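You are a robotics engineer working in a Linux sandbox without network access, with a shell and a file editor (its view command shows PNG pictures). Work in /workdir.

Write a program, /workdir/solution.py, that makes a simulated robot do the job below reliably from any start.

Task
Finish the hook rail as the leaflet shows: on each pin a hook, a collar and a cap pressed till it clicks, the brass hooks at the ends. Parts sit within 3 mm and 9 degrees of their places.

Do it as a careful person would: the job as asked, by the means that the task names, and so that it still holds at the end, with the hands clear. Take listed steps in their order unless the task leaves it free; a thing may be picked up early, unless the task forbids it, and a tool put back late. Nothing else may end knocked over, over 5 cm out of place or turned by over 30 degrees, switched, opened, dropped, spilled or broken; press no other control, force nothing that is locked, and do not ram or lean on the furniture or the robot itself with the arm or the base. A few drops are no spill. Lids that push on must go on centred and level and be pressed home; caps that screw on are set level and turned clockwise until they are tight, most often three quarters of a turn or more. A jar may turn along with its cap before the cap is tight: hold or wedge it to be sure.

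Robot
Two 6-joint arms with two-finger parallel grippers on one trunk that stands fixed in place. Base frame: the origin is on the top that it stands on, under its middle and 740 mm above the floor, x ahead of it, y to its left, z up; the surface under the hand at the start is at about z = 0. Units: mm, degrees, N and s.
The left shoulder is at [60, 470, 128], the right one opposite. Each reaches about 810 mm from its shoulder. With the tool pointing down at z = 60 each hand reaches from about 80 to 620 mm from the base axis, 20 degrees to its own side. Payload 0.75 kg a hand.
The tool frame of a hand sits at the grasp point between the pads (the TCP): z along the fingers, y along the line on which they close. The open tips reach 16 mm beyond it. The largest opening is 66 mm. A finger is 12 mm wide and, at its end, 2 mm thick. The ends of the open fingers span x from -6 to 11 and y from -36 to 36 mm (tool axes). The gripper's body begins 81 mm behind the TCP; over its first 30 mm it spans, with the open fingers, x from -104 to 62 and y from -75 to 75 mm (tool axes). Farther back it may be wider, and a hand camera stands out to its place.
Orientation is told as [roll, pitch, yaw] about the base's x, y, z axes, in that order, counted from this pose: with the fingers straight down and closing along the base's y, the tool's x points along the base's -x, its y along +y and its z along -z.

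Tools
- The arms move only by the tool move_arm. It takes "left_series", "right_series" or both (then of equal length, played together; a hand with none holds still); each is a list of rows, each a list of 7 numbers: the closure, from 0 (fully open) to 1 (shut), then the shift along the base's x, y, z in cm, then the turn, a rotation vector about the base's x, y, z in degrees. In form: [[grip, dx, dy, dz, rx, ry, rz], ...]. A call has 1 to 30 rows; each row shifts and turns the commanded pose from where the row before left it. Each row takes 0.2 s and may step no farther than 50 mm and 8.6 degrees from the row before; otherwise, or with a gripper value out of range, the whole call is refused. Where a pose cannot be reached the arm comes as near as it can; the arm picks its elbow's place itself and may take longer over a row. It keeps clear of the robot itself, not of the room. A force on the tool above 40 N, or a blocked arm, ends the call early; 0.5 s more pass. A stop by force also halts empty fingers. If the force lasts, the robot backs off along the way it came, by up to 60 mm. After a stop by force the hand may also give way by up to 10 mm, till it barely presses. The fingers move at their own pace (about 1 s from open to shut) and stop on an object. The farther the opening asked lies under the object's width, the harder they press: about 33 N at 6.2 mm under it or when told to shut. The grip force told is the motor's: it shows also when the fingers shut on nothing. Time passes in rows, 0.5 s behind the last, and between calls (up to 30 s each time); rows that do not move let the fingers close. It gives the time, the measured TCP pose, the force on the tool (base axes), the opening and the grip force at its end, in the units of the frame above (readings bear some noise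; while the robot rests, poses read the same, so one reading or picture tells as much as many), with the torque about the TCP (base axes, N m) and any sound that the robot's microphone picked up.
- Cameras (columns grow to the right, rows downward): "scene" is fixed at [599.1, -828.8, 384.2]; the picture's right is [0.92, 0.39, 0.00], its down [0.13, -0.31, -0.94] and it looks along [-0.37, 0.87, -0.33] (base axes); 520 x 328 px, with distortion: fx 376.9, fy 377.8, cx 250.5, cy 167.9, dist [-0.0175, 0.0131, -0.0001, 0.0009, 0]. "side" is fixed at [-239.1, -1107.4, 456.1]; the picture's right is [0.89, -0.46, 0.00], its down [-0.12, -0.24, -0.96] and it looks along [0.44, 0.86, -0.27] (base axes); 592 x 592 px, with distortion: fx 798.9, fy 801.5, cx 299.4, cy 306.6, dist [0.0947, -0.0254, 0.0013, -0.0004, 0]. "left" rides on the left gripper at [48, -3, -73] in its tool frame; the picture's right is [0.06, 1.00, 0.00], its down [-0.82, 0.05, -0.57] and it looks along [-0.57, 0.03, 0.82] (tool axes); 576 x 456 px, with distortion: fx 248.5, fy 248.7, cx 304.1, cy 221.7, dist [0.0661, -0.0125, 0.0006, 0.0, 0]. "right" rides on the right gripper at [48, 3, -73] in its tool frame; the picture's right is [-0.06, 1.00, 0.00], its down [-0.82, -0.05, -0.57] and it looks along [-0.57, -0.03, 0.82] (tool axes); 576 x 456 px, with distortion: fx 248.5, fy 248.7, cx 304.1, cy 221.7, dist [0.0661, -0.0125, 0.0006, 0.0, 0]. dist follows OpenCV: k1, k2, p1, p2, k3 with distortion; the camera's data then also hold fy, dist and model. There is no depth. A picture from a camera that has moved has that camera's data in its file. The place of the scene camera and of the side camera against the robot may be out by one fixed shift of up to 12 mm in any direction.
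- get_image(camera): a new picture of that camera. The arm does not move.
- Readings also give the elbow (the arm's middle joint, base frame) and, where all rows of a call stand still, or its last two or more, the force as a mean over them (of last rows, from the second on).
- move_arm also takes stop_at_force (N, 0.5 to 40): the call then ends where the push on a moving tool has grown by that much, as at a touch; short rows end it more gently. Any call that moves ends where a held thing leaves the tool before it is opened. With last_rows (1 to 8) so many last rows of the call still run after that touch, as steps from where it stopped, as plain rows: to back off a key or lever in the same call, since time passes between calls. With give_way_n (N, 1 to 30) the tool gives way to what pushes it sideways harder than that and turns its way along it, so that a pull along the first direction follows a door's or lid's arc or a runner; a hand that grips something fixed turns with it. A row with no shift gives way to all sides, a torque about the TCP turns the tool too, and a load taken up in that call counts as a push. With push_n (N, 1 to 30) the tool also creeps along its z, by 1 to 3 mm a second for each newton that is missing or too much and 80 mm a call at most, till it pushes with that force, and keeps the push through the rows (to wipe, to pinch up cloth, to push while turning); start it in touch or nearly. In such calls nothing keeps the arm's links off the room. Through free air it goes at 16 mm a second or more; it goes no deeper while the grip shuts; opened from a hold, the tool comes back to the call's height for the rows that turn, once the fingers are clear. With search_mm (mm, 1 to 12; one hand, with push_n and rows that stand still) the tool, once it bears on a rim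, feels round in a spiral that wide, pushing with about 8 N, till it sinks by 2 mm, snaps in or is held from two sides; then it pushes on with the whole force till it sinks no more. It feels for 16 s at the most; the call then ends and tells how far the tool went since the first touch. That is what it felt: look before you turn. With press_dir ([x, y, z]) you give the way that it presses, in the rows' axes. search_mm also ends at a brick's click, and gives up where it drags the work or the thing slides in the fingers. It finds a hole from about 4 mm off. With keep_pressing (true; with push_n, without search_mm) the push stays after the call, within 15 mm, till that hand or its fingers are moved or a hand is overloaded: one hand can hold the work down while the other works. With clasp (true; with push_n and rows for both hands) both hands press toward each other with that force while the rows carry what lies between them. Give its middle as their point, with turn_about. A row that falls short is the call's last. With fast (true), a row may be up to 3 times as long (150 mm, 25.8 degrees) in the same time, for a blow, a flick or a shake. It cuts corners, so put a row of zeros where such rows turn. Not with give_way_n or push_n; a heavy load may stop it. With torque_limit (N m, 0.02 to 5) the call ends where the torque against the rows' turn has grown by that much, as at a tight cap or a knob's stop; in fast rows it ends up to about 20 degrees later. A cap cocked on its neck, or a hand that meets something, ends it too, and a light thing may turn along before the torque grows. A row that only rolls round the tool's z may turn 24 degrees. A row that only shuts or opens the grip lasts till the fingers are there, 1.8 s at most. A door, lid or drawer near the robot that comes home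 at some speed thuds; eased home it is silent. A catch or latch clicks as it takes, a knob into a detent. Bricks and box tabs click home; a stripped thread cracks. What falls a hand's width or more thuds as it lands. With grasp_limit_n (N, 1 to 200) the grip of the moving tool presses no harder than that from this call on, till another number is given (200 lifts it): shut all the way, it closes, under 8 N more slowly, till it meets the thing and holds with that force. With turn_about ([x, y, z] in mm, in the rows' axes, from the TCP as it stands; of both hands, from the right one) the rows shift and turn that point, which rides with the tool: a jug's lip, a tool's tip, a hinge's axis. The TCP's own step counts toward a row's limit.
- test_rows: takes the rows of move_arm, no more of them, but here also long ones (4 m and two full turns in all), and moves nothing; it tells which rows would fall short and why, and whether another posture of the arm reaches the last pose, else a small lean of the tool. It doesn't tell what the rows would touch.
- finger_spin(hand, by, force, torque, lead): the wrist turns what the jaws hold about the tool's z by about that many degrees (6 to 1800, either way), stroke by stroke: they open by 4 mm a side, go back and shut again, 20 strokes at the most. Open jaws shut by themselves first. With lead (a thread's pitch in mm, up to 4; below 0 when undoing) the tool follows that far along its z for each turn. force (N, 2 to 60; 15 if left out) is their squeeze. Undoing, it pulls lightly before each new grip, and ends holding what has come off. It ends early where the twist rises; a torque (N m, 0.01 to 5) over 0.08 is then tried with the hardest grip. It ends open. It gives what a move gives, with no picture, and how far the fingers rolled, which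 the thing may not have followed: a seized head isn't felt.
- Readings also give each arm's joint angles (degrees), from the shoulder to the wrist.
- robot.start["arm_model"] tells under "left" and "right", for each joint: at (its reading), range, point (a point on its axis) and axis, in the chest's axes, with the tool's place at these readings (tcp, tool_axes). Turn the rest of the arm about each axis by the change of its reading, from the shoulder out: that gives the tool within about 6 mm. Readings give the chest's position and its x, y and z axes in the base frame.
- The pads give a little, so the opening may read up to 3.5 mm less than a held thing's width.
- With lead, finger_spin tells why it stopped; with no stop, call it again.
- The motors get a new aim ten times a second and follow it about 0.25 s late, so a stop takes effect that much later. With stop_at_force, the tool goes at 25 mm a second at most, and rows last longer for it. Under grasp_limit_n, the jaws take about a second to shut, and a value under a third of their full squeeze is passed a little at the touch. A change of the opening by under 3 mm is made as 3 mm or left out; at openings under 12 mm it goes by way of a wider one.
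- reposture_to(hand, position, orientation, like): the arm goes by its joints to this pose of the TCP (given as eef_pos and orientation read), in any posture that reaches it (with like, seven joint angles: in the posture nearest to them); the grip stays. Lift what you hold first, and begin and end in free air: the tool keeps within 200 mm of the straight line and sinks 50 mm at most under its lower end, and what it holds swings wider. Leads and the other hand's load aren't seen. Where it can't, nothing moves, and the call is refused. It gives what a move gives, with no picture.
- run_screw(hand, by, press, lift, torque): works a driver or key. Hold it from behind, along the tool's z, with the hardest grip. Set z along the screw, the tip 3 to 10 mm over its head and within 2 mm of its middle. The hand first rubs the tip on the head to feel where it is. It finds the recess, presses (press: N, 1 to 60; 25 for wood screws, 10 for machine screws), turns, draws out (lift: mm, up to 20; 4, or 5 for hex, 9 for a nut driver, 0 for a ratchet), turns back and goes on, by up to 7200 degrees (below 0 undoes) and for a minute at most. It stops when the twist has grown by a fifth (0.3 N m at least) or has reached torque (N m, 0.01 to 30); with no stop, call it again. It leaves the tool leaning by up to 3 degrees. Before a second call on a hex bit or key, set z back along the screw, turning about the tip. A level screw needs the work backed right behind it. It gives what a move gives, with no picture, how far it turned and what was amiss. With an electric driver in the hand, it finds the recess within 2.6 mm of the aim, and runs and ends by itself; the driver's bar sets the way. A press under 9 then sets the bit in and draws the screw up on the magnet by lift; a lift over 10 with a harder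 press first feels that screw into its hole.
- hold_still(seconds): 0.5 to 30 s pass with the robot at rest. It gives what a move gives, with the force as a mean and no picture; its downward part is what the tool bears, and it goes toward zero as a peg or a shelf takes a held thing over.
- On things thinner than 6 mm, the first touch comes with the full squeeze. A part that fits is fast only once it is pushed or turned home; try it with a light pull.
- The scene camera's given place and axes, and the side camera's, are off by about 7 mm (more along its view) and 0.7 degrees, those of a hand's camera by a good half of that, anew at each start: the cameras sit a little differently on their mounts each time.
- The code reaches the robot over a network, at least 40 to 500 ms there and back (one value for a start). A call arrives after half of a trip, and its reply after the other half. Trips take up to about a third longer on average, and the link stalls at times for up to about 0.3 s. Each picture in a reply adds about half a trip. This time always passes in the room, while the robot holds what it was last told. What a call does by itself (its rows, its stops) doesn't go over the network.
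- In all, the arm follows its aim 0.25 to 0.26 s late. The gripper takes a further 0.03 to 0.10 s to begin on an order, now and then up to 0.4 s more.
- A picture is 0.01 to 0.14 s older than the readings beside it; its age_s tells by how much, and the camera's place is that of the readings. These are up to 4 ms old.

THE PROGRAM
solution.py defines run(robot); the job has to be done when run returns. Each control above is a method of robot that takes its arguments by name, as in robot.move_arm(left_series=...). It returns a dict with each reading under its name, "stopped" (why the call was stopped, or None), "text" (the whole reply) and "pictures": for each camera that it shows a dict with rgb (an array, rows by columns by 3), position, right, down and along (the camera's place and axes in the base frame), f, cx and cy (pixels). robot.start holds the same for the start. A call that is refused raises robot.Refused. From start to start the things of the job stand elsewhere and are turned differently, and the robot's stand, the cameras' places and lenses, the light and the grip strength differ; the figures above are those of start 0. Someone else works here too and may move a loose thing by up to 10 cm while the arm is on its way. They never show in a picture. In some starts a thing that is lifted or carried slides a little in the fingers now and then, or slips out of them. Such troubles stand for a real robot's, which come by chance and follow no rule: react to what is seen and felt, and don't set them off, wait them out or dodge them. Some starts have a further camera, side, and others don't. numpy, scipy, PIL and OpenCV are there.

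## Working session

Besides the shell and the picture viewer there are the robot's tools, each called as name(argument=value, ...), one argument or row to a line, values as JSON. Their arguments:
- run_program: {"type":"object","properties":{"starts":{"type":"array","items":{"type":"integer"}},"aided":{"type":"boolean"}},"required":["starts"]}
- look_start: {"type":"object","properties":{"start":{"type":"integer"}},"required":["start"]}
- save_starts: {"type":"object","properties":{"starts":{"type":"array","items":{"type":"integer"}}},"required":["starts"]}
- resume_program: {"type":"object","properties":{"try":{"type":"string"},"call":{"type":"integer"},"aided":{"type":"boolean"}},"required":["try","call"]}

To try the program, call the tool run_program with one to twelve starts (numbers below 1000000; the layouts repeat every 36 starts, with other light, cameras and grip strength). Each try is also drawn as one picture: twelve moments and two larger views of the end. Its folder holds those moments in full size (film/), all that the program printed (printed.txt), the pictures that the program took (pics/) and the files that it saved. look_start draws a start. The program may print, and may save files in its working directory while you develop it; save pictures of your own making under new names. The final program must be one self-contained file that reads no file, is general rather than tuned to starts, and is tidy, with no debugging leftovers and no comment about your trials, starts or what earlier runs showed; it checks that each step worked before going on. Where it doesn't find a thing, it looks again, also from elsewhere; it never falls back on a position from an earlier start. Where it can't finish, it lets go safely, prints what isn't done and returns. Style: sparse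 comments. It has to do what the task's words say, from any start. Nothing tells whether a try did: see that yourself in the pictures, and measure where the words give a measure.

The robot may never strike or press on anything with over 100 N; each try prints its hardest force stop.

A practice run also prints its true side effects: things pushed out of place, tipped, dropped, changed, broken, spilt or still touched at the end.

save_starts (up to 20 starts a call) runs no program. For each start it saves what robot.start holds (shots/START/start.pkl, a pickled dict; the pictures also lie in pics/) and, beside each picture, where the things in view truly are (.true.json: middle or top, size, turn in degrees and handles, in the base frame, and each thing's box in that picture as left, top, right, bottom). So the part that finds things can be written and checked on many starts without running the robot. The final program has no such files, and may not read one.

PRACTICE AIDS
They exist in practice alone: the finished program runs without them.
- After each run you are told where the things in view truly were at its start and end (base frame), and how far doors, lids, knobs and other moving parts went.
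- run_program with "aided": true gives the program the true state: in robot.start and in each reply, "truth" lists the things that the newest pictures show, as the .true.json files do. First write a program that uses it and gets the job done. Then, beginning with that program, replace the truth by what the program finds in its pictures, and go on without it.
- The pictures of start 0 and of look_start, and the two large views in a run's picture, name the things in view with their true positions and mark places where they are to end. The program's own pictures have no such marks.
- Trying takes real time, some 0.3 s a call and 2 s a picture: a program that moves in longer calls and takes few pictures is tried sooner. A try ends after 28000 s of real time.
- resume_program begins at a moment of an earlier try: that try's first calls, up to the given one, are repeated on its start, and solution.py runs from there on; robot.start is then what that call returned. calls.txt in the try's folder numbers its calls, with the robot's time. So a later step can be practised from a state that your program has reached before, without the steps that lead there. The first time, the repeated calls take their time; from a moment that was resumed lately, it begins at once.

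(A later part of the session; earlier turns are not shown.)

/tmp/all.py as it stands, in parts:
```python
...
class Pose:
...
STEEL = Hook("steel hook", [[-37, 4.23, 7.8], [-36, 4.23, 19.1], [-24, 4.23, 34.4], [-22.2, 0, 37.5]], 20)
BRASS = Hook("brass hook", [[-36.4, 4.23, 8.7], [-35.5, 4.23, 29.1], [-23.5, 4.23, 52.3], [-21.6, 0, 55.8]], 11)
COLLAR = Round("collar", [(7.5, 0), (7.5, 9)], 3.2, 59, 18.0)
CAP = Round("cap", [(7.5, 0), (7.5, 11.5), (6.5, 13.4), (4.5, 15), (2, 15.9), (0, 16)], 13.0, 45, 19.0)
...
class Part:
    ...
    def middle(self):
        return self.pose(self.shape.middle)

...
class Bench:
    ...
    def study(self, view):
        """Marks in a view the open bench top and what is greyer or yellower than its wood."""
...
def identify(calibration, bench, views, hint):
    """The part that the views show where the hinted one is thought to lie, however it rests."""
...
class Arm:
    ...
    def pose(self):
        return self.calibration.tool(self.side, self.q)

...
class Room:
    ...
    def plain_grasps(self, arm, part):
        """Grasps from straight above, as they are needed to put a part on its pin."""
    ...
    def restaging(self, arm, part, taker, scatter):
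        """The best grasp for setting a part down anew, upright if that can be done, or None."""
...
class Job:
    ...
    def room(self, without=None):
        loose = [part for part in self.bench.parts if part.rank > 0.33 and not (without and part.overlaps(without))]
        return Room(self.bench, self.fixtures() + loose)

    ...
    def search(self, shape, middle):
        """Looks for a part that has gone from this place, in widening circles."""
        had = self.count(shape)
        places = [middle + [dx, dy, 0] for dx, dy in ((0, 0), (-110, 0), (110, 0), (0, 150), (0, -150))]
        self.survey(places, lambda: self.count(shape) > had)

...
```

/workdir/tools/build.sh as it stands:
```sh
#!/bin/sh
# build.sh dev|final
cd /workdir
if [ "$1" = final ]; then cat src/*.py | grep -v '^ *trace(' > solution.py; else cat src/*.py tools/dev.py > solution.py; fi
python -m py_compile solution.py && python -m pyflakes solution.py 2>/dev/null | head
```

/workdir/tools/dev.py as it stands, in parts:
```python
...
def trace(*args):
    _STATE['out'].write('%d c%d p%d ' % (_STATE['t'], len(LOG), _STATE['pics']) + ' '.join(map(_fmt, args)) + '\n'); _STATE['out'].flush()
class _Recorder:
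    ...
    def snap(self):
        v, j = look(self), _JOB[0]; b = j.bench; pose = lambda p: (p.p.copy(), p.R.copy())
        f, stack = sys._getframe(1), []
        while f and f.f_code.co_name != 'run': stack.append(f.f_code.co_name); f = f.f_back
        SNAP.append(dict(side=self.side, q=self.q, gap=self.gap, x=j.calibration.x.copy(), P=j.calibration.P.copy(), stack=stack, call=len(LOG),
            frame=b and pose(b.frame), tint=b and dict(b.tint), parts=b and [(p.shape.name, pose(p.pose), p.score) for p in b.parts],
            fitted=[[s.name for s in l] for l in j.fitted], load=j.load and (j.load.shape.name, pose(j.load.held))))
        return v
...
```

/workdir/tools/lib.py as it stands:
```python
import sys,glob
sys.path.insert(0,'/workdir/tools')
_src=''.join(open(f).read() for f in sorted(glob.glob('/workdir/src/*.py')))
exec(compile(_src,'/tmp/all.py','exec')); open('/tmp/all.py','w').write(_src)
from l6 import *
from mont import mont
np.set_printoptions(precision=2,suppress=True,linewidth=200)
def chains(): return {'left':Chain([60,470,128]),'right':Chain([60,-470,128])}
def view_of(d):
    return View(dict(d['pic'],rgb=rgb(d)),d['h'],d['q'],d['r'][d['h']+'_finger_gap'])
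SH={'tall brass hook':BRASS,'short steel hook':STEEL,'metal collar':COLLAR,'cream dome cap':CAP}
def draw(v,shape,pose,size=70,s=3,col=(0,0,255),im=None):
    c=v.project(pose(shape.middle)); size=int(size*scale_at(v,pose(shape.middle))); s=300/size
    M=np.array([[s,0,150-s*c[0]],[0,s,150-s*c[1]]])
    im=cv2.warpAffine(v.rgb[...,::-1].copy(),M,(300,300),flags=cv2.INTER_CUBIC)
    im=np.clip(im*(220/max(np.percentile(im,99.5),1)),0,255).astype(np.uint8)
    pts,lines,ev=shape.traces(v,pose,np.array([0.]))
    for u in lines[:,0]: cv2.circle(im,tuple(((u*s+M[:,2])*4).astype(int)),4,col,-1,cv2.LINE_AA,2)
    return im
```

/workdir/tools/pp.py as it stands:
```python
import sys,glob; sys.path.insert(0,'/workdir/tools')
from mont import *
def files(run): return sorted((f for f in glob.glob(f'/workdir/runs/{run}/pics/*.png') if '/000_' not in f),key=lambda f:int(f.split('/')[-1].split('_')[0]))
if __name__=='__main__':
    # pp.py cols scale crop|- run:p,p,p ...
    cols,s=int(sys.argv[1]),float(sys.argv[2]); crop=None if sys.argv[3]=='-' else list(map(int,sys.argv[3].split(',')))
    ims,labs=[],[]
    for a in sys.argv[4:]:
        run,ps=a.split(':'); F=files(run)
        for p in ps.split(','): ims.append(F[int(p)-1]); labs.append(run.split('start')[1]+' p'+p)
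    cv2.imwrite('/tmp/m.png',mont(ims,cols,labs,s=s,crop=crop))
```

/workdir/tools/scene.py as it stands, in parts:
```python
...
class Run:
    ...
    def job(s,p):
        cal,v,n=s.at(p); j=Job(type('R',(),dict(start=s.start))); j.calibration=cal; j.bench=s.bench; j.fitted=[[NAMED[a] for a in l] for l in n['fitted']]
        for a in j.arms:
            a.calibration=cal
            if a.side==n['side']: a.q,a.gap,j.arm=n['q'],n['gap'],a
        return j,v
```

```bash
cd /workdir; ls -la runs/012_start*/snap.pkl; cat /tmp/p1.py; cat tools/scene.py; cat /tmp/snap012.py; ls runs
```

```text
-rw-r--r-- 1 agent agent 1590213 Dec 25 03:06 runs/012_start1/snap.pkl
-rw-r--r-- 1 agent agent 1929127 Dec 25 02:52 runs/012_start12/snap.pkl
-rw-r--r-- 1 agent agent 1857584 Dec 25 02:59 runs/012_start18/snap.pkl
-rw-r--r-- 1 agent agent 1523801 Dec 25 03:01 runs/012_start2/snap.pkl
-rw-r--r-- 1 agent agent 1562901 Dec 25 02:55 runs/012_start22/snap.pkl
-rw-r--r-- 1 agent agent 1759795 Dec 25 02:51 runs/012_start3/snap.pkl
-rw-r--r-- 1 agent agent 1801806 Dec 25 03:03 runs/012_start30/snap.pkl
-rw-r--r-- 1 agent agent 1646084 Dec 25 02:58 runs/012_start5/snap.pkl
-rw-r--r-- 1 agent agent 1610368 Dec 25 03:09 runs/012_start8/snap.pkl
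-rw-r--r-- 1 agent agent 1888734 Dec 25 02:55 runs/012_start9/snap.pkl
import sys; sys.path.insert(0,'/workdir/tools')
from lib import *
from fake import Fake
import time, json
def trace(*a): pass
def parts_of(T,bench):
    out=[]
    for t in T:
        if t['name'] not in SH: continue
        sh=SH[t['name']]; c=np.array(t['centre'],float); yaw=np.radians(t['yaw']); tilt=np.radians(t['tilt'])
        if isinstance(sh,Hook):
            if t['tilt']<10: Rs=[about(2,yaw+np.pi/2)]
            elif t['tilt']<50: Rs=[about(2,yaw+np.pi/2)@about(1,-tilt)]
            else: Rs=[about(2,yaw+k*np.pi/2)@about(0,s*tilt) for k in (1,3) for s in(1,-1)]
        else:
            if t['tilt']<10 or (sh is COLLAR and t['tilt']>170): Rs=[np.eye(3)]
            else: Rs=[about(2,yaw+np.pi/2*k)@about(1,tilt) for k in ((1,3) if sh is CAP else (1,))]
        vs=[]
        for R in Rs:
            P=sh.points@R.T; p=c-(P.min(0)+P.max(0))/2; p[2]=t['foot_top_z'][0]-P[:,2].min()+sh.skin
            vs.append(Part(sh,Pose(p,R)))
        out.append(vs)
    return out
for s in map(int,sys.argv[1:]):
    f=Fake(s); job=Job(f); T=f.start['truth']; r=[t for t in T if 'rail' in t['name']][0]
    job.calibration.x[-3:]=*r['centre'][:2],wrap(2*np.radians(r['yaw']-90))/2 if abs(r['yaw'])>45 and abs(r['yaw'])<135 else wrap(2*np.radians(r['yaw']))/2
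    job.bench=Bench(job.calibration.rail(),[a.chain.shoulder for a in job.arms]); V=parts_of(T,job.bench); job.bench.parts=[v[0] for v in V]
    out=[]
    for vs in V:
        for part in vs:
            arm=job.arms[int(part.middle[1]<r['centre'][1])]; room=job.room(vs[0]); t0=time.time()
            if room.plain_grasps(arm,part): continue
            g=room.restaging(arm,part,job.arms[0],lambda:0)
            tag=f"{part.shape.name[:3]}{np.degrees(np.arccos(part.pose.R[2,2])):.0f}@{part.middle[0]:.0f},{part.middle[1]:.0f}"
            if g is None: out.append(tag+' NONE'); continue
            c,pose=room.release(arm,g,job.arms[0],room.spots(job.arms[0])); w=pose@g.held
            out.append(tag+f" w{g.width:.0f} c{g.cost:.1f} p{np.degrees(np.arccos(-g.pose.R[2,2])):.0f}>{np.degrees(np.arccos(-pose.R[2,2])):.0f} t{np.degrees(np.arccos(np.clip(w.R[2,2],-1,1))):.0f} d{w(part.shape.points)[:,2].min()-part.shape.skin-18:.1f} {time.time()-t0:.0f}s")
    print(s,len(V),' | '.join(out),flush=True)
import sys,pickle; sys.path.insert(0,'/workdir/tools')
from lib import *
from pp import files
NAMED={s.name:s for s in (BRASS,STEEL,COLLAR,CAP)}
class Run:
    def __init__(s,name):
        s.name=name; d='/workdir/runs/'+name; s.start,s.log=pickle.load(open(d+'/log.pkl','rb')); s.snap=pickle.load(open(d+'/snap.pkl','rb')); s.files=files(name)
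        s.pics=[r for k,a,r in s.log if k=='pic']; s.bench=None; s.trace=open(d+'/trace.txt').read().split('\n')
    def where(s,*names): return [p+1 for p,n in enumerate(s.snap) if n['stack'][0] in names or n['stack'][0]=='look_round' and n['stack'][1] in names]
    def truth(s,p): return [t for t in s.pics[p-1].get('truth') or [] if t['name'] in SH]
    def at(s,p):
        n=s.snap[p-1]; cal=Calibration(chains()); cal.x,cal.P=n['x'].copy(),n['P'].copy()
        v=View(dict(s.pics[p-1]['pictures'][n['side']],rgb=cv2.imread(s.files[p-1])[...,::-1].copy()),n['side'],n['q'],n['gap']); cal.place(v)
        if n['frame']:
            if s.bench is None: s.bench=Bench(Pose(*n['frame']).shifted([0,0,RAIL_TOP]),[c.shoulder for c in cal.chains.values()])
            s.bench.tint=dict(n['tint']); s.bench.parts=[Part(NAMED[a],Pose(*b),c) for a,b,c in n['parts']]
        return cal,v,n
    def job(s,p):
        cal,v,n=s.at(p); j=Job(type('R',(),dict(start=s.start))); j.calibration=cal; j.bench=s.bench; j.fitted=[[NAMED[a] for a in l] for l in n['fitted']]
        for a in j.arms:
            a.calibration=cal
            if a.side==n['side']: a.q,a.gap,j.arm=n['q'],n['gap'],a
        return j,v
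import sys,glob,pickle,io,cv2,numpy as np
ns={}
exec(compile(''.join(open(f).read() for f in sorted(glob.glob('/tmp/old012/src/*.py')))+open('/workdir/tools/dev.py').read(),'/tmp/old012/all.py','exec'),ns)
src=open('/workdir/tools/replay.py').read(); exec(src[src.index('class Halt'):src.index('def replay')])
for s in sys.argv[1:]:
    run='/workdir/runs/012_start'+s; ns['LOG'].clear(); ns['SNAP'].clear()
    try: ns['run'](Replay(run),io.StringIO())
    except Halt as h: print(s,h)
    pickle.dump(ns['SNAP'],open(run+'/snap.pkl','wb')); print(s,len(ns['SNAP']),flush=True)
003_start0
004_start0
004_start1
004_start13
005_start0
006_start18
006_start19
006_start22
006_start26
006_start3
006_start30
006_start35
006_start5
006_start6
006_start9
007_start0
007_start1
007_start13
008_start0
008_start1
009_start0
009_start1
009_start13
009_start22
010_start0
011_start0
012_start1
012_start12
012_start18
012_start19
012_start2
012_start22
012_start3
012_start30
012_start5
012_start6
012_start8
012_start9
```

```bash
cd /workdir; grep -n "grasp\|TROUBLE\|=====\|put\|shut" runs/012_start5/trace.txt | head -60; echo; grep -n "grasp\|TROUBLE\|=====\|put\|shut" runs/012_start3/trace.txt | head -70
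```

```text
4:138 c50 p23 ===== brass hook 4
6:151 c53 p24 grasp True <w11 o36 pt[3.2 0.0 13.0] lean0 c0.3>
8:167 c59 p25 shut [0.23 0.21 0.60] 10.00 10.70
16:188 c72 p27 ===== brass hook 0
18:193 c74 p28 grasp True <w11 o36 pt[3.2 0.0 13.0] lean0 c0.0>
20:203 c79 p29 shut [0.06 -0.03 0.41] 10.00 10.70
22:215 c84 p30 put [-0.02 0.14 0.65] <brass 1.00 250,13,47 t1>
24:236 c91 p31 grasp True <w11 o36 pt[3.2 0.0 13.0] lean0 c0.2>
26:251 c97 p32 shut [-0.01 -0.25 0.15] 10.00 10.70
34:270 c109 p34 ===== steel hook 3
36:283 c113 p35 grasp False <w11 o27 pt[3.2 0.0 12.0] lean0 c0.0>
38:301 c119 p36 shut [-0.14 -0.17 -0.98] 10.00 10.70
40:313 c124 p37 put [0.41 -1.4 0.97] <steel 1.00 251,11,38 t0>
42:320 c129 p38 grasp True <w11 o36 pt[3.2 0.0 13.0] lean0 c0.5>
44:341 c139 p39 shut [-0.55 0.37 -0.23] 10.00 10.70
54:360 c151 p41 ===== steel hook 2
57:375 c156 p43 grasp False <w11 o27 pt[3.2 0.0 7.0] lean15 c0.1>
59:404 c165 p44 shut [0.07 -0.58 -0.18] 10.00 10.70
61:415 c170 p45 put [-0.24 -0.35 0.69] <steel 1.00 251,13,37 t0>
63:423 c175 p46 grasp True <w11 o36 pt[3.2 0.0 13.0] lean0 c0.3>
65:443 c184 p47 shut [0.46 -0.42 0.58] 10.00 10.70
75:462 c196 p49 ===== steel hook 1
77:467 c198 p50 grasp True <w11 o36 pt[3.2 0.0 13.0] lean0 c0.0>
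79:477 c203 p51 shut [0.27 -0.21 0.51] 10.00 10.70
81:489 c208 p52 put [0.10 0.44 -0.17] <steel 1.00 252,12,36 t0>
83:507 c215 p53 grasp True <w11 o36 pt[3.2 0.0 13.0] lean0 c0.2>
85:522 c222 p54 shut [0.01 0.18 0.36] 10.00 10.70
97:543 c235 p56 ===== collar 0
99:547 c237 p57 grasp True <w15 o36 pt[3.2 0.0 13.0] lean0 c0.1>
101:560 c243 p58 shut [-0.39 -0.36 -0.98] 13.80 15.00
112:578 c255 p60 ===== collar 1
114:582 c257 p61 grasp True <w15 o36 pt[3.2 0.0 13.0] lean0 c0.4>
116:593 c262 p62 shut [-0.30 0.26 0.27] 13.50 15.00
129:612 c274 p64 ===== collar 2
131:617 c276 p65 grasp True <w15 o36 pt[3.2 0.0 13.0] lean0 c0.1>
133:630 c282 p66 shut [-0.48 0.10 0.57] 13.50 15.00
135:642 c287 p67 put [0.03 0.59 -0.72] <colla 1.00 251,-11,21 t1>
137:663 c294 p68 grasp True <w15 o36 pt[3.2 0.0 13.0] lean0 c0.1>
139:680 c304 p69 shut [0.68 -0.71 1.9] 13.00 15.00
152:710 c322 p71 ===== collar 3
154:722 c326 p72 grasp True <w15 o36 pt[3.2 0.0 13.0] lean0 c0.1>
156:734 c332 p73 shut [-0.58 -0.32 0.50] 13.80 15.00
158:746 c337 p74 put [0.72 0.73 0.41] <colla 1.00 252,-11,23 t1>
160:760 c343 p75 grasp True <w15 o36 pt[3.2 0.0 13.0] lean0 c0.1>
162:774 c351 p76 shut [0.40 0.04 -0.09] 13.00 15.00
175:802 c366 p78 ===== collar 4
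177:813 c370 p79 grasp True <w15 o36 pt[3.2 0.0 13.0] lean0 c0.0>
179:830 c380 p80 shut [0.41 0.27 0.88] 13.50 15.00
181:841 c385 p81 put [0.14 0.42 0.07] <colla 1.00 252,-11,22 t0>
183:856 c391 p82 grasp True <w15 o36 pt[3.2 0.0 13.0] lean0 c0.1>
185:866 c397 p83 shut [0.11 0.31 -0.11] 13.50 15.00
196:895 c413 p85 ===== cap 0
198:906 c417 p86 grasp True <w15 o36 pt[3.2 0.0 13.0] lean0 c0.0>
200:917 c422 p87 shut [0.43 0.29 -0.35] 13.80 15.00
214:944 c437 p89 ===== cap 1
216:947 c439 p90 grasp True <w15 o36 pt[3.2 0.0 13.0] lean0 c0.0>
218:959 c445 p91 shut [-0.13 0.04 0.21] 14.00 15.00
233:986 c462 p93 ===== cap 2
235:991 c464 p94 grasp True <w15 o36 pt[3.2 0.0 13.0] lean0 c0.0>
237:1002 c469 p95 shut [0.61 0.04 0.30] 14.00 15.00

4:143 c50 p23 ===== brass hook 4
6:158 c53 p24 grasp True <w11 o36 pt[3.2 0.0 13.0] lean0 c0.4>
8:176 c59 p25 shut [-0.21 -0.48 -0.39] 10.00 10.70
16:197 c71 p27 ===== brass hook 0
18:202 c73 p28 grasp True <w11 o36 pt[3.2 0.0 13.0] lean0 c0.0>
20:213 c78 p29 shut [-0.58 0.03 -0.24] 10.00 10.70
22:228 c84 p30 put [0.70 0.30 0.94] <brass 1.00 261,12,47 t1>
24:251 c91 p31 grasp True <w11 o36 pt[3.2 0.0 13.0] lean0 c0.2>
26:267 c97 p32 shut [0.18 0.23 0.24] 10.00 10.70
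34:298 c115 p34 ===== steel hook 3
36:311 c119 p35 grasp True <w11 o36 pt[3.2 0.0 13.0] lean0 c0.2>
38:324 c124 p36 shut [0.30 -0.25 -0.47] 10.00 10.70
48:351 c137 p38 ===== steel hook 2
50:357 c139 p39 grasp True <w11 o36 pt[3.2 0.0 13.0] lean0 c0.1>
52:369 c144 p40 shut [0.50 0.26 0.76] 10.00 10.70
62:396 c157 p42 ===== steel hook 1
65:407 c161 p44 grasp False <w43 o59 pt[3.2 0.0 12.0] lean21 c1.2>
67:436 c168 p45 shut [0.58 0.23 0.86] 42.90 43.00
69:451 c173 p46 put [0.26 -0.51 0.82] <steel 1.00 268,7,25 t91>
72:473 c181 p48 grasp False <w43 o59 pt[0.50 0.0 13.5] lean30 c1.7>
74:488 c187 p49 shut [-0.39 0.20 0.96] 42.90 43.00
76:504 c193 p50 put [1.2 -0.47 -0.65] <steel 1.00 262,11,39 t8>
78:513 c198 p51 grasp True <w11 o36 pt[3.2 0.0 13.0] lean0 c0.1>
80:527 c204 p52 shut [0.21 0.34 -0.26] 10.00 10.70
92:562 c222 p54 ===== collar 0
94:567 c224 p55 grasp True <w15 o36 pt[3.2 0.0 13.0] lean0 c0.1>
96:583 c233 p56 shut [0.25 0.05 0.08] 13.00 15.00
107:605 c246 p58 ===== collar 1
109:609 c248 p59 grasp True <w15 o36 pt[3.2 0.0 13.0] lean0 c0.1>
111:627 c257 p60 shut [0.42 0.05 0.30] 13.00 15.00
124:660 c275 p62 ===== collar 2
126:665 c277 p63 grasp False <w15 o31 pt[6.0 0.0 15.0] lean20 c2.6>
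128:685 c283 p64 shut [0.08 0.25 0.69] 13.50 15.00
130:702 c289 p65 put [-0.23 -0.54 0.49] <colla 1.00 261,10,23 t0>
132:716 c295 p66 grasp True <w15 o36 pt[3.2 0.0 13.0] lean0 c0.1>
134:730 c302 p67 shut [-0.02 0.35 0.10] 13.50 15.00
147:759 c316 p69 ===== collar 3
149:771 c320 p70 grasp True <w15 o36 pt[3.2 0.0 13.0] lean0 c0.0>
151:783 c326 p71 shut [-0.23 -0.20 -0.32] 13.20 15.00
153:797 c332 p72 put [0.13 -0.34 0.20] <colla 1.00 261,11,22 t0>
155:812 c338 p73 grasp True <w15 o36 pt[3.2 0.0 13.0] lean0 c0.1>
157:823 c343 p74 shut [-0.41 -0.55 0.78] 13.00 15.00
170:850 c356 p76 ===== collar 4
173:868 c362 p78 grasp False <w15 o31 pt[8.5 0.0 13.5] lean15 c1.1>
175:892 c367 p79 shut [0.24 0.20 0.67] 13.00 15.00
177:909 c373 p80 put [1.0 -0.73 0.00] <colla 1.00 262,10,23 t170>
179:924 c379 p81 grasp True <w15 o36 pt[3.2 0.0 13.0] lean0 c0.1>
181:943 c389 p82 shut [0.39 -0.23 0.43] 13.50 15.00
192:973 c404 p84 ===== cap 0
194:985 c408 p85 grasp True <w15 o36 pt[3.2 0.0 13.0] lean0 c0.0>
196:996 c413 p86 shut [-0.32 0.40 0.06] 14.00 15.00
210:1031 c432 p88 ===== cap 1
212:1034 c434 p89 grasp True <w15 o36 pt[3.2 0.0 13.0] lean0 c0.0>
214:1040 c436 p90 TROUBLE the part is not where it was
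216:1045 c439 p91 grasp True <w15 o36 pt[3.2 0.0 13.0] lean0 c0.0>
218:1051 c441 p92 TROUBLE the part is not where it was
220:1056 c444 p93 grasp True <w15 o36 pt[3.2 0.0 13.0] lean0 c0.0>
222:1062 c446 p94 TROUBLE the part is not where it was
225:1075 c451 p96 grasp True <w15 o36 pt[3.2 0.0 13.0] lean0 c0.0>
227:1088 c457 p97 shut [0.32 -0.26 -0.39] 13.80 15.00
242:1117 c471 p99 ===== cap 2
244:1121 c473 p100 grasp True <w15 o36 pt[3.2 0.0 13.0] lean0 c0.0>
246:1127 c475 p101 TROUBLE the part is not where it was
248:1132 c478 p102 grasp True <w15 o36 pt[3.2 0.0 13.0] lean0 c0.0>
250:1138 c480 p103 TROUBLE the part is not where it was
252:1144 c483 p104 grasp True <w15 o36 pt[3.2 0.0 13.0] lean0 c0.0>
254:1149 c485 p105 TROUBLE the part is not where it was
256:1155 c488 p106 grasp False <w15 o31 pt[0.50 0.0 13.5] lean1 c0.0>
258:1168 c493 p107 shut [0.10 0.07 0.84] 14.00 15.00
260:1183 c500 p108 put [0.02 -1.4 -0.57] <cap 1.00 261,10,25 t0>
```

```bash
cd /workdir; kill 4925 4927; cat > /tmp/p2.py <<'EOF'
import sys,re,time; sys.path.insert(0,'/workdir/tools')
from scene import *
for name in sys.argv[1:]:
    R=Run(name)
    for k,l in enumerate(R.trace):
        if ' grasp False' not in l: continue
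        p=int(l.split()[2][1:]); ins=R.trace[k-1]; m=re.search(r'inspect (\w+) (\d) <(\w+) [\d.]+ (-?\d+),(-?\d+),(-?\d+)',ins)
        if not m: print('??',ins); continue
        n=int(m[2]); j,v=R.job(p+1)
        part=min(j.bench.parts,key=lambda a:np.linalg.norm(a.middle-[int(m[4]),int(m[5]),int(m[6])]))
        j2,v2=R.job(p); j.arm.q=j2.arm.q
        t0=time.time(); room=j.room(part); g=room.restaging(j.arm,part,j.arm,lambda:0)
        print(name,p,ins.split(' ',3)[3],'| old',l.split('False')[1],'| new',g and f"w{g.width:.0f} o{g.opening:.0f} pt{g.point} lean{np.degrees(np.arccos(-g.pose.R[2,2])):.0f} c{g.cost:.1f}",f'{time.time()-t0:.0f}s',flush=True)
EOF
export OMP_NUM_THREADS=1; (python /tmp/p2.py 012_start5 012_start3 012_start2 012_start9 > /tmp/a.txt 2>&1 &); python /tmp/p2.py 012_start30 012_start18 012_start12 > /tmp/b.txt 2>&1; sleep 5; cat /tmp/a.txt /tmp/b.txt
```

```text
012_start5 35 inspect left 1 <steel 0.67 477,349,37 t0 |-5,3,-1 t0> | old  <w11 o27 pt[3.2 0.0 12.0] lean0 c0.0> | new w11 o27 pt[ 3.25  0.   12.  ] lean2 c0.0 7s
012_start5 43 inspect left 2 <steel 0.46 521,286,24 t34 |-14,2,-3 t35> | old  <w11 o27 pt[3.2 0.0 7.0] lean15 c0.1> | new None 1s
012_start3 44 inspect left 2 <steel 0.58 534,444,13 t107 |3,-6,2 t107> | old  <w43 o59 pt[3.2 0.0 12.0] lean21 c1.2> | new w15 o31 pt[ 3.25  0.   13.5 ] lean0 c0.2 8s
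012_start3 48 inspect right 2 <steel 0.74 265,7,23 t89 |12,-2,-1 t90> | old  <w43 o59 pt[0.50 0.0 13.5] lean30 c1.7> | new w2 o18 pt[ 0.5  0.  13.5] lean37 c2.0 7s
012_start3 63 inspect right 1 <colla 0.79 541,-221,4 t0 |7,3,0 t180> | old  <w15 o31 pt[6.0 0.0 15.0] lean20 c2.6> | new w15 o31 pt[ 6.   0.  13.5] lean25 c1.4 3s
012_start3 78 inspect right 2 <colla 0.59 531,-269,7 t89 |7,3,1 t90> | old  <w15 o31 pt[8.5 0.0 13.5] lean15 c1.1> | new w15 o31 pt[ 0.5  0.  13.5] lean0 c0.0 10s
012_start3 106 inspect right 1 <cap 0.87 375,-224,25 t0 |6,2,0 t0> | old  <w15 o31 pt[0.50 0.0 13.5] lean1 c0.0> | new w15 o31 pt[ 3.25  0.   13.5 ] lean40 c0.5 3s
012_start3 113 inspect right 1 <cap 0.81 332,-255,26 t0 |8,2,0 t0> | old  <w15 o31 pt[0.50 0.0 13.5] lean0 c0.0> | new w15 o31 pt[ 0.5  0.  13.5] lean0 c0.0 3s
012_start3 120 inspect right 1 <cap 0.82 287,-288,26 t0 |8,2,0 t0> | old  <w15 o31 pt[3.2 0.0 13.5] lean0 c0.0> | new w2 o18 pt[ 3.25  0.   13.5 ] lean15 c0.8 2s
012_start3 123 inspect right 2 <cap 0.56 287,-288,26 t0 |7,2,1 t0> | old  <w15 o31 pt[3.2 0.0 15.0] lean0 c0.0> | new w2 o18 pt[ 3.25  0.   13.5 ] lean10 c0.8 1s
012_start2 44 inspect left 2 <steel 0.57 401,531,6 t90 |-1,-9,0 t90> | old  <w43 o59 pt[3.2 0.0 13.5] lean35 c2.0> | new w11 o27 pt[-2.   0.  13.5] lean0 c0.0 8s
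012_start9 28 inspect left 1 <brass 0.97 312,457,46 t0 |3,-2,-1 t0> | old  <w11 o27 pt[0.50 0.0 13.5] lean1 c0.0> | new w11 o27 pt[ 3.25  0.   12.  ] lean0 c0.0 12s
012_start9 79 inspect right 2 <colla 0.55 522,-339,7 t89 |2,0,0 t90> | old  <w15 o31 pt[8.5 0.0 13.5] lean15 c1.8> | new w15 o31 pt[ 6.  0. 12.] lean25 c0.2 23s
012_start9 105 inspect right 2 <cap 0.80 336,-363,10 t158 |2,-1,2 t159> | old  <w15 o31 pt[6.0 0.0 13.5] lean35 c0.4> | new w15 o31 pt[ 3.25  0.   15.  ] lean1 c0.0 10s
012_start9 118 inspect right 2 <cap 0.87 337,-363,9 t158 |2,-1,2 t159> | old  <w15 o31 pt[6.0 0.0 13.5] lean40 c0.5> | new w15 o31 pt[ 3.25  0.   13.5 ] lean40 c0.3 4s
012_start9 121 inspect right 2 <cap 0.86 337,-363,9 t157 |2,-1,2 t159> | old  <w15 o31 pt[8.5 0.0 12.0] lean40 c0.6> | new w15 o31 pt[ 3.25  0.   13.5 ] lean40 c0.3 3s
012_start30 40 inspect left 2 <steel 0.49 373,534,5 t90 |12,-11,0 t90> | old  <w43 o59 pt[6.0 0.0 12.0] lean50 c2.0> | new None 1s
012_start30 47 inspect left 1 <steel 0.61 534,286,19 t0 |0,-5,-1 t0> | old  <w2 o18 pt[6.0 0.0 10.0] lean53 c2.4> | new None 1s
012_start30 50 inspect left 2 <steel 0.46 534,286,19 t0 |1,-3,0 t0> | old  <w2 o18 pt[6.0 0.0 10.0] lean53 c2.5> | new w11 o27 pt[ 0.5  0.  13.5] lean0 c0.0 10s
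012_start30 53 inspect left 2 <steel 0.51 535,286,19 t0 |0,-3,0 t0> | old  <w2 o18 pt[6.0 0.0 10.0] lean53 c2.2> | new w11 o27 pt[ 0.5  0.  13.5] lean0 c0.0 12s
012_start30 56 inspect left 2 <steel 0.44 537,285,19 t0 |1,-4,0 t0> | old  <w2 o18 pt[3.2 0.0 13.5] lean53 c3.1> | new w11 o27 pt[ 0.5  0.  13.5] lean0 c0.0 7s
012_start30 60 inspect right 2 <steel 0.70 258,3,22 t89 |3,-5,-1 t90> | old  <w43 o59 pt[0.50 0.0 13.5] lean25 c1.8> | new w15 o31 pt[ 3.25  0.   15.  ] lean0 c0.0 9s
012_start30 111 inspect right 3 <cap 0.53 324,-424,8 t89 |-3,-1,2 t88> | old  <w15 o31 pt[6.0 0.0 13.5] lean30 c0.5> | new w15 o31 pt[ 3.25  0.   13.5 ] lean40 c0.3 5s
012_start18 30 inspect left 1 <brass 0.58 308,339,46 t1 |-1,-1,0 t0> | old  <w11 o27 pt[0.50 0.0 13.5] lean1 c0.0> | new w2 o18 pt[ 3.25  0.   15.  ] lean25 c8.8 1s
012_start18 45 inspect left 1 <steel 0.57 542,314,18 t1 |1,-1,-1 t0> | old  <w11 o27 pt[6.0 0.0 7.0] lean1 c1.0> | new None 1s
012_start18 57 inspect left 2 <steel 0.46 439,533,6 t90 |2,-3,1 t90> | old  <w43 o59 pt[3.2 0.0 13.5] lean35 c1.9> | new w2 o18 pt[ 3.25  0.   13.5 ] lean0 c0.7 7s
012_start18 82 inspect right 2 <colla 0.59 530,-371,7 t89 |5,2,1 t90> | old  <w15 o31 pt[6.0 0.0 13.5] lean25 c0.8> | new w15 o31 pt[ 3.25  0.   13.5 ] lean0 c0.1 9s
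012_start18 114 inspect right 2 <cap 0.51 366,-427,7 t90 |6,1,1 t90> | old  <w15 o31 pt[3.2 0.0 12.0] lean25 c0.3> | new w15 o31 pt[ 3.25  0.   13.5 ] lean40 c0.3 4s
012_start18 118 inspect left 2 <cap 0.84 253,20,25 t89 |2,1,1 t88> | old  <w15 o31 pt[3.2 0.0 13.5] lean50 c0.6> | new None 0s
012_start12 28 inspect left 1 <brass 0.95 309,409,46 t0 |0,-1,-1 t0> | old  <w11 o27 pt[0.50 0.0 13.5] lean0 c0.0> | new w11 o27 pt[ 3.25  0.   12.  ] lean0 c0.0 7s
012_start12 39 inspect left 1 <steel 0.73 498,430,36 t0 |0,-4,-1 t0> | old  <w11 o27 pt[0.50 0.0 12.0] lean5 c0.7> | new None 1s
012_start12 47 inspect left 2 <steel 0.55 540,306,5 t90 |-3,-1,0 t90> | old  <w2 o18 pt[0.50 0.0 13.5] lean10 c0.9> | new w15 o31 pt[ 3.25  0.   12.  ] lean50 c0.3 16s
012_start12 51 inspect right 2 <steel 0.61 257,3,23 t89 |2,-4,-1 t90> | old  <w43 o59 pt[3.2 0.0 13.5] lean25 c2.0> | new w11 o27 pt[-2.   0.  13.5] lean0 c0.0 11s
```

```bash
cd /workdir; cat tools/replay.py; cat > /tmp/p3.py <<'EOF'
import sys,re,time; sys.path.insert(0,'/workdir/tools')
from scene import *
R=Run('012_start3')
for p in (43,44,45,46):
    j,v=R.job(p); print(p,R.snap[p-1]['stack'],R.snap[p-1]['call'],[(a.shape.name[:3],a.middle.round().tolist()) for a in j.bench.parts])
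EOF
python /tmp/p3.py; sed -n 60,72p runs/012_start3/trace.txt
```

```text
"""Replays a logged run through the present source; stops where the commands differ or at a given call."""
import sys,glob,pickle,cv2,io
sys.path.insert(0,'/workdir/tools')
import lib
exec(compile(open('/workdir/tools/dev.py').read(),'/workdir/tools/dev.py','exec'),lib.__dict__)
from lib import *
from lib import _STATE,_fmt
class Halt(BaseException): pass
class Replay:
    Refused=type('Refused',(Exception,),{})
    def __init__(s,run,until=None,strict=True):
        s.start,s.log=pickle.load(open(run+'/log.pkl','rb')); s.n=0; s.until=until; s.strict=strict
        s.files=sorted((f for f in glob.glob(run+'/pics/*.png') if '/000_' not in f),key=lambda f:int(f.split('/')[-1].split('_')[0])); s.p=0
    def next(s,kind,k):
        if s.n==s.until or s.n>=len(s.log): raise Halt('end %d'%s.n)
        kk,args,r=s.log[s.n]
        if kk!=kind or list(args)!=list(k): raise Halt('diverged at %d'%s.n)
        if kind=='move' and s.strict:
            a,b=(np.array(list(x.values())[0]) for x in(args,k))
            if np.abs(a[:,1:4].sum(0)-b[:,1:4].sum(0)).max()>1: raise Halt('diverged at %d'%s.n)
        s.n+=1; return dict(r,text='')
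    def move_arm(s,**k): return s.next('move',k)
    def get_image(s,**k):
        r=s.next('pic',k); c=k['camera']
        r['pictures']={c:dict(r['pictures'][c],rgb=cv2.imread(s.files[s.p])[...,::-1].copy())}; s.p+=1; return r
def replay(rundir,until=None,out=None,strict=True):
    """gives the frames of the stack at the halt, by function name"""
    LOG.clear(); _STATE['pics']=0
    try: run(Replay(rundir,until,strict),out or io.StringIO())
    except Halt as h:
        print(h); tb=h.__traceback__; fr={}
        while tb: fr[tb.tb_frame.f_code.co_name]=tb.tb_frame.f_locals; tb=tb.tb_next
        return fr
if __name__=='__main__': replay(sys.argv[1],int(sys.argv[2]) if len(sys.argv)>2 else None,sys.stdout)
43 ['look_round', 'inspect', 'find', 'fetch', 'fit', 'work'] 159 [('col', [481.0, 271.0, 22.0]), ('ste', [535.0, 454.0, 23.0]), ('col', [548.0, 456.0, 4.0]), ('cap', [287.0, -290.0, 26.0]), ('cap', [376.0, -226.0, 26.0]), ('cap', [332.0, -256.0, 26.0]), ('col', [543.0, -221.0, 5.0]), ('col', [532.0, -269.0, 8.0]), ('cap', [316.0, -327.0, 26.0]), ('col', [472.0, -258.0, 23.0]), ('col', [396.0, -283.0, 23.0]), ('col', [433.0, -183.0, 23.0]), ('col', [447.0, -651.0, 4.0]), ('cap', [285.0, -115.0, 26.0]), ('ste', [529.0, 434.0, 37.0]), ('ste', [543.0, 444.0, 5.0])]
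44 ['look_round', 'inspect', 'find', 'fetch', 'fit', 'work'] 161 [('col', [481.0, 271.0, 22.0]), ('col', [548.0, 456.0, 4.0]), ('cap', [287.0, -290.0, 26.0]), ('cap', [376.0, -226.0, 26.0]), ('cap', [332.0, -256.0, 26.0]), ('col', [543.0, -221.0, 5.0]), ('col', [532.0, -269.0, 8.0]), ('cap', [316.0, -327.0, 26.0]), ('col', [472.0, -258.0, 23.0]), ('col', [396.0, -283.0, 23.0]), ('col', [433.0, -183.0, 23.0]), ('col', [447.0, -651.0, 4.0]), ('cap', [285.0, -115.0, 26.0]), ('ste', [529.0, 434.0, 37.0]), ('ste', [537.0, 450.0, 23.0])]
45 ['pick', 'fetch', 'fit', 'work'] 163 [('col', [481.0, 271.0, 22.0]), ('cap', [287.0, -290.0, 26.0]), ('cap', [376.0, -226.0, 26.0]), ('cap', [332.0, -256.0, 26.0]), ('col', [543.0, -221.0, 5.0]), ('col', [532.0, -269.0, 8.0]), ('cap', [316.0, -327.0, 26.0]), ('col', [472.0, -258.0, 23.0]), ('col', [396.0, -283.0, 23.0]), ('col', [433.0, -183.0, 23.0]), ('col', [447.0, -651.0, 4.0]), ('cap', [285.0, -115.0, 26.0])]
46 ['put_down', 'fit', 'work'] 171 [('col', [481.0, 271.0, 22.0]), ('cap', [287.0, -290.0, 26.0]), ('cap', [376.0, -226.0, 26.0]), ('cap', [332.0, -256.0, 26.0]), ('col', [543.0, -221.0, 5.0]), ('col', [532.0, -269.0, 8.0]), ('cap', [316.0, -327.0, 26.0]), ('col', [472.0, -258.0, 23.0]), ('col', [396.0, -283.0, 23.0]), ('col', [433.0, -183.0, 23.0]), ('col', [447.0, -651.0, 4.0]), ('cap', [285.0, -115.0, 26.0])]
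396 c157 p42   pin 3 steel hook 0.67 [-0.34 1.3 1.2 -0.10 -0.06 -0.09]
396 c157 p42 sight 4 [370.3 62.4 0.24]
396 c157 p42 ===== steel hook 1
401 c159 p43 inspect left 1 <steel 0.35 532,445,22 t90 |1,-4,11 t107>
407 c161 p44 inspect left 2 <steel 0.58 534,444,13 t107 |3,-6,2 t107>
407 c161 p44 grasp False <w43 o59 pt[3.2 0.0 12.0] lean21 c1.2>
428 c163 p45 hover <steel 0.56 534,443,14 t107 |3,-6,3 t107> [0.73 0.74 0.69] [-0.01 -0.35 1.6 0.00 0.04 -0.01]
436 c168 p45 shut [0.58 0.23 0.86] 42.90 43.00
444 c171 p46 weigh [0.43] 0.55 [0.12 0.89 0.63 -0.42 1.5 -0.35]
451 c173 p46 put [0.26 -0.51 0.82] <steel 1.00 268,7,25 t91>
466 c179 p47 inspect right 1 <steel 0.83 266,7,23 t90 |12,-2,-1 t90>
473 c181 p48 inspect right 2 <steel 0.74 265,7,23 t89 |12,-2,-1 t90>
473 c181 p48 grasp False <w43 o59 pt[0.50 0.0 13.5] lean30 c1.7>
```

```bash
cd /workdir; cat > /tmp/p2.py <<'EOF'
import sys,re,time; sys.path.insert(0,'/workdir/tools')
from scene import *
K={'steel':STEEL,'brass':BRASS,'colla':COLLAR,'cap':CAP}
for name in sys.argv[1:]:
    R=Run(name)
    for k,l in enumerate(R.trace):
        if ' grasp False' not in l: continue
        p=int(l.split()[2][1:]); ins=R.trace[k-1]; m=re.search(r'inspect (\w+) (\d) <(\w+) [\d.]+ (-?\d+),(-?\d+),(-?\d+)',ins)
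        if not m: print('??',ins); continue
        if m[3]=='cap' and ' t0 ' in ins: continue
        n=int(m[2]); views=[]
        for pp in range(p-n+1,p+1):
            j,v=R.job(pp); j.bench.study(v); views.append(v)
        sh=K[m[3]]; c=np.array([int(m[4]),int(m[5]),int(m[6])],float)
        part=identify(j.calibration,j.bench,views,Part(sh,Pose(c-sh.middle)))
        t0=time.time(); room=j.room(part); pl=room.plain_grasps(j.arm,part); g=pl[0] if pl else room.restaging(j.arm,part,j.arm,lambda:0)
        print(name[4:],p,ins.split(' ',4)[4],'| old',l.split('False')[1],'| new',part.shape.name[:3],f"{part.score:.2f} t{np.degrees(np.arccos(part.pose.R[2,2])):.0f}",'PLAIN'*bool(pl),g and f"w{g.width:.0f} o{g.opening:.0f} pt{g.point[[0,2]]} lean{np.degrees(np.arccos(-g.pose.R[2,2])):.0f} c{g.cost:.1f}",flush=True)
EOF
export OMP_NUM_THREADS=1; (python /tmp/p2.py 012_start5 012_start3 012_start2 012_start9 012_start12 > /tmp/a.txt 2>&1 &); python /tmp/p2.py 012_start30 012_start18  > /tmp/b.txt 2>&1; sleep 15; cat /tmp/a.txt /tmp/b.txt
```

```text
start5 35 left 1 <steel 0.67 477,349,37 t0 |-5,3,-1 t0> | old  <w11 o27 pt[3.2 0.0 12.0] lean0 c0.0> | new ste 0.68 t0  w11 o27 pt[ 3.25 12.  ] lean0 c0.0
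start5 43 left 2 <steel 0.46 521,286,24 t34 |-14,2,-3 t35> | old  <w11 o27 pt[3.2 0.0 7.0] lean15 c0.1> | new ste 0.40 t35  w11 o27 pt[3.25 7.  ] lean15 c0.1
start3 44 left 2 <steel 0.58 534,444,13 t107 |3,-6,2 t107> | old  <w43 o59 pt[3.2 0.0 12.0] lean21 c1.2> | new ste 0.58 t107  w43 o59 pt[ 3.25 13.5 ] lean21 c2.7
start3 48 right 2 <steel 0.74 265,7,23 t89 |12,-2,-1 t90> | old  <w43 o59 pt[0.50 0.0 13.5] lean30 c1.7> | new ste 0.74 t90  w43 o59 pt[ 3.25 13.5 ] lean30 c2.2
start3 63 right 1 <colla 0.79 541,-221,4 t0 |7,3,0 t180> | old  <w15 o31 pt[6.0 0.0 15.0] lean20 c2.6> | new col 0.79 t0  w15 o31 pt[ 6. 15.] lean20 c2.6
start3 78 right 2 <colla 0.59 531,-269,7 t89 |7,3,1 t90> | old  <w15 o31 pt[8.5 0.0 13.5] lean15 c1.1> | new col 0.60 t90  w15 o31 pt[ 8.5 13.5] lean15 c1.1
start2 44 left 2 <steel 0.57 401,531,6 t90 |-1,-9,0 t90> | old  <w43 o59 pt[3.2 0.0 13.5] lean35 c2.0> | new ste 0.57 t91  w43 o59 pt[ 3.25 13.5 ] lean35 c2.0
start9 28 left 1 <brass 0.97 312,457,46 t0 |3,-2,-1 t0> | old  <w11 o27 pt[0.50 0.0 13.5] lean1 c0.0> | new bra 0.97 t1  w11 o27 pt[ 0.5 13.5] lean1 c0.0
start9 79 right 2 <colla 0.55 522,-339,7 t89 |2,0,0 t90> | old  <w15 o31 pt[8.5 0.0 13.5] lean15 c1.8> | new col 0.55 t90  w15 o31 pt[ 8.5 13.5] lean15 c1.7
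start9 105 right 2 <cap 0.80 336,-363,10 t158 |2,-1,2 t159> | old  <w15 o31 pt[6.0 0.0 13.5] lean35 c0.4> | new cap 0.80 t158  w15 o31 pt[ 6.  13.5] lean35 c0.4
start9 118 right 2 <cap 0.87 337,-363,9 t158 |2,-1,2 t159> | old  <w15 o31 pt[6.0 0.0 13.5] lean40 c0.5> | new cap 0.87 t158  w15 o31 pt[ 6. 12.] lean25 c0.2
start9 121 right 2 <cap 0.86 337,-363,9 t157 |2,-1,2 t159> | old  <w15 o31 pt[8.5 0.0 12.0] lean40 c0.6> | new cap 0.86 t158  w15 o31 pt[ 6. 12.] lean25 c0.2
start9 124 right 2 <cap 0.85 337,-363,10 t157 |2,-1,2 t159> | old  <w15 o31 pt[8.5 0.0 13.5] lean35 c0.5> | new cap 0.85 t158  w15 o31 pt[ 6.  13.5] lean35 c0.4
start30 40 left 2 <steel 0.49 373,534,5 t90 |12,-11,0 t90> | old  <w43 o59 pt[6.0 0.0 12.0] lean50 c2.0> | new ste 0.49 t91  w43 o59 pt[ 6. 12.] lean50 c2.0
start30 47 left 1 <steel 0.61 534,286,19 t0 |0,-5,-1 t0> | old  <w2 o18 pt[6.0 0.0 10.0] lean53 c2.4> | new ste 0.61 t0  w2 o18 pt[ 6. 10.] lean53 c2.4
start30 50 left 2 <steel 0.46 534,286,19 t0 |1,-3,0 t0> | old  <w2 o18 pt[6.0 0.0 10.0] lean53 c2.5> | new ste 0.46 t0  w2 o18 pt[ 6. 10.] lean53 c2.1
start30 53 left 2 <steel 0.51 535,286,19 t0 |0,-3,0 t0> | old  <w2 o18 pt[6.0 0.0 10.0] lean53 c2.2> | new ste 0.51 t0  w2 o18 pt[ 6. 10.] lean53 c2.1
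start30 56 left 2 <steel 0.44 537,285,19 t0 |1,-4,0 t0> | old  <w2 o18 pt[3.2 0.0 13.5] lean53 c3.1> | new ste 0.43 t0  w2 o18 pt[ 3.25 13.5 ] lean53 c2.2
start30 60 right 2 <steel 0.70 258,3,22 t89 |3,-5,-1 t90> | old  <w43 o59 pt[0.50 0.0 13.5] lean25 c1.8> | new ste 0.70 t90  w43 o59 pt[ 3.25 13.5 ] lean25 c1.9
start30 111 right 3 <cap 0.53 324,-424,8 t89 |-3,-1,2 t88> | old  <w15 o31 pt[6.0 0.0 13.5] lean30 c0.5> | new cap 0.54 t89  w15 o31 pt[ 6.  13.5] lean35 c1.0
start18 30 left 1 <brass 0.58 308,339,46 t1 |-1,-1,0 t0> | old  <w11 o27 pt[0.50 0.0 13.5] lean1 c0.0> | new bra 0.58 t2  w11 o27 pt[ 0.5 13.5] lean1 c0.0
start18 45 left 1 <steel 0.57 542,314,18 t1 |1,-1,-1 t0> | old  <w11 o27 pt[6.0 0.0 7.0] lean1 c1.0> | new ste 0.57 t1  w11 o27 pt[6. 7.] lean1 c1.0
start18 57 left 2 <steel 0.46 439,533,6 t90 |2,-3,1 t90> | old  <w43 o59 pt[3.2 0.0 13.5] lean35 c1.9> | new ste 0.46 t90  w43 o59 pt[ 3.25 13.5 ] lean35 c1.9
start18 82 right 2 <colla 0.59 530,-371,7 t89 |5,2,1 t90> | old  <w15 o31 pt[6.0 0.0 13.5] lean25 c0.8> | new col 0.59 t90  w15 o31 pt[ 6.  13.5] lean25 c0.8
start18 114 right 2 <cap 0.51 366,-427,7 t90 |6,1,1 t90> | old  <w15 o31 pt[3.2 0.0 12.0] lean25 c0.3> | new cap 0.52 t91  w15 o31 pt[ 3.25 12.  ] lean25 c0.3
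start18 118 left 2 <cap 0.84 253,20,25 t89 |2,1,1 t88> | old  <w15 o31 pt[3.2 0.0 13.5] lean50 c0.6> | new cap 0.84 t90  w15 o31 pt[ 3.25 13.5 ] lean50 c0.6
```

```bash
cd /workdir; tools/build.sh dev; mkdir -p /tmp/old013; cp -r src /tmp/old013/
```

```text
(no output)
```

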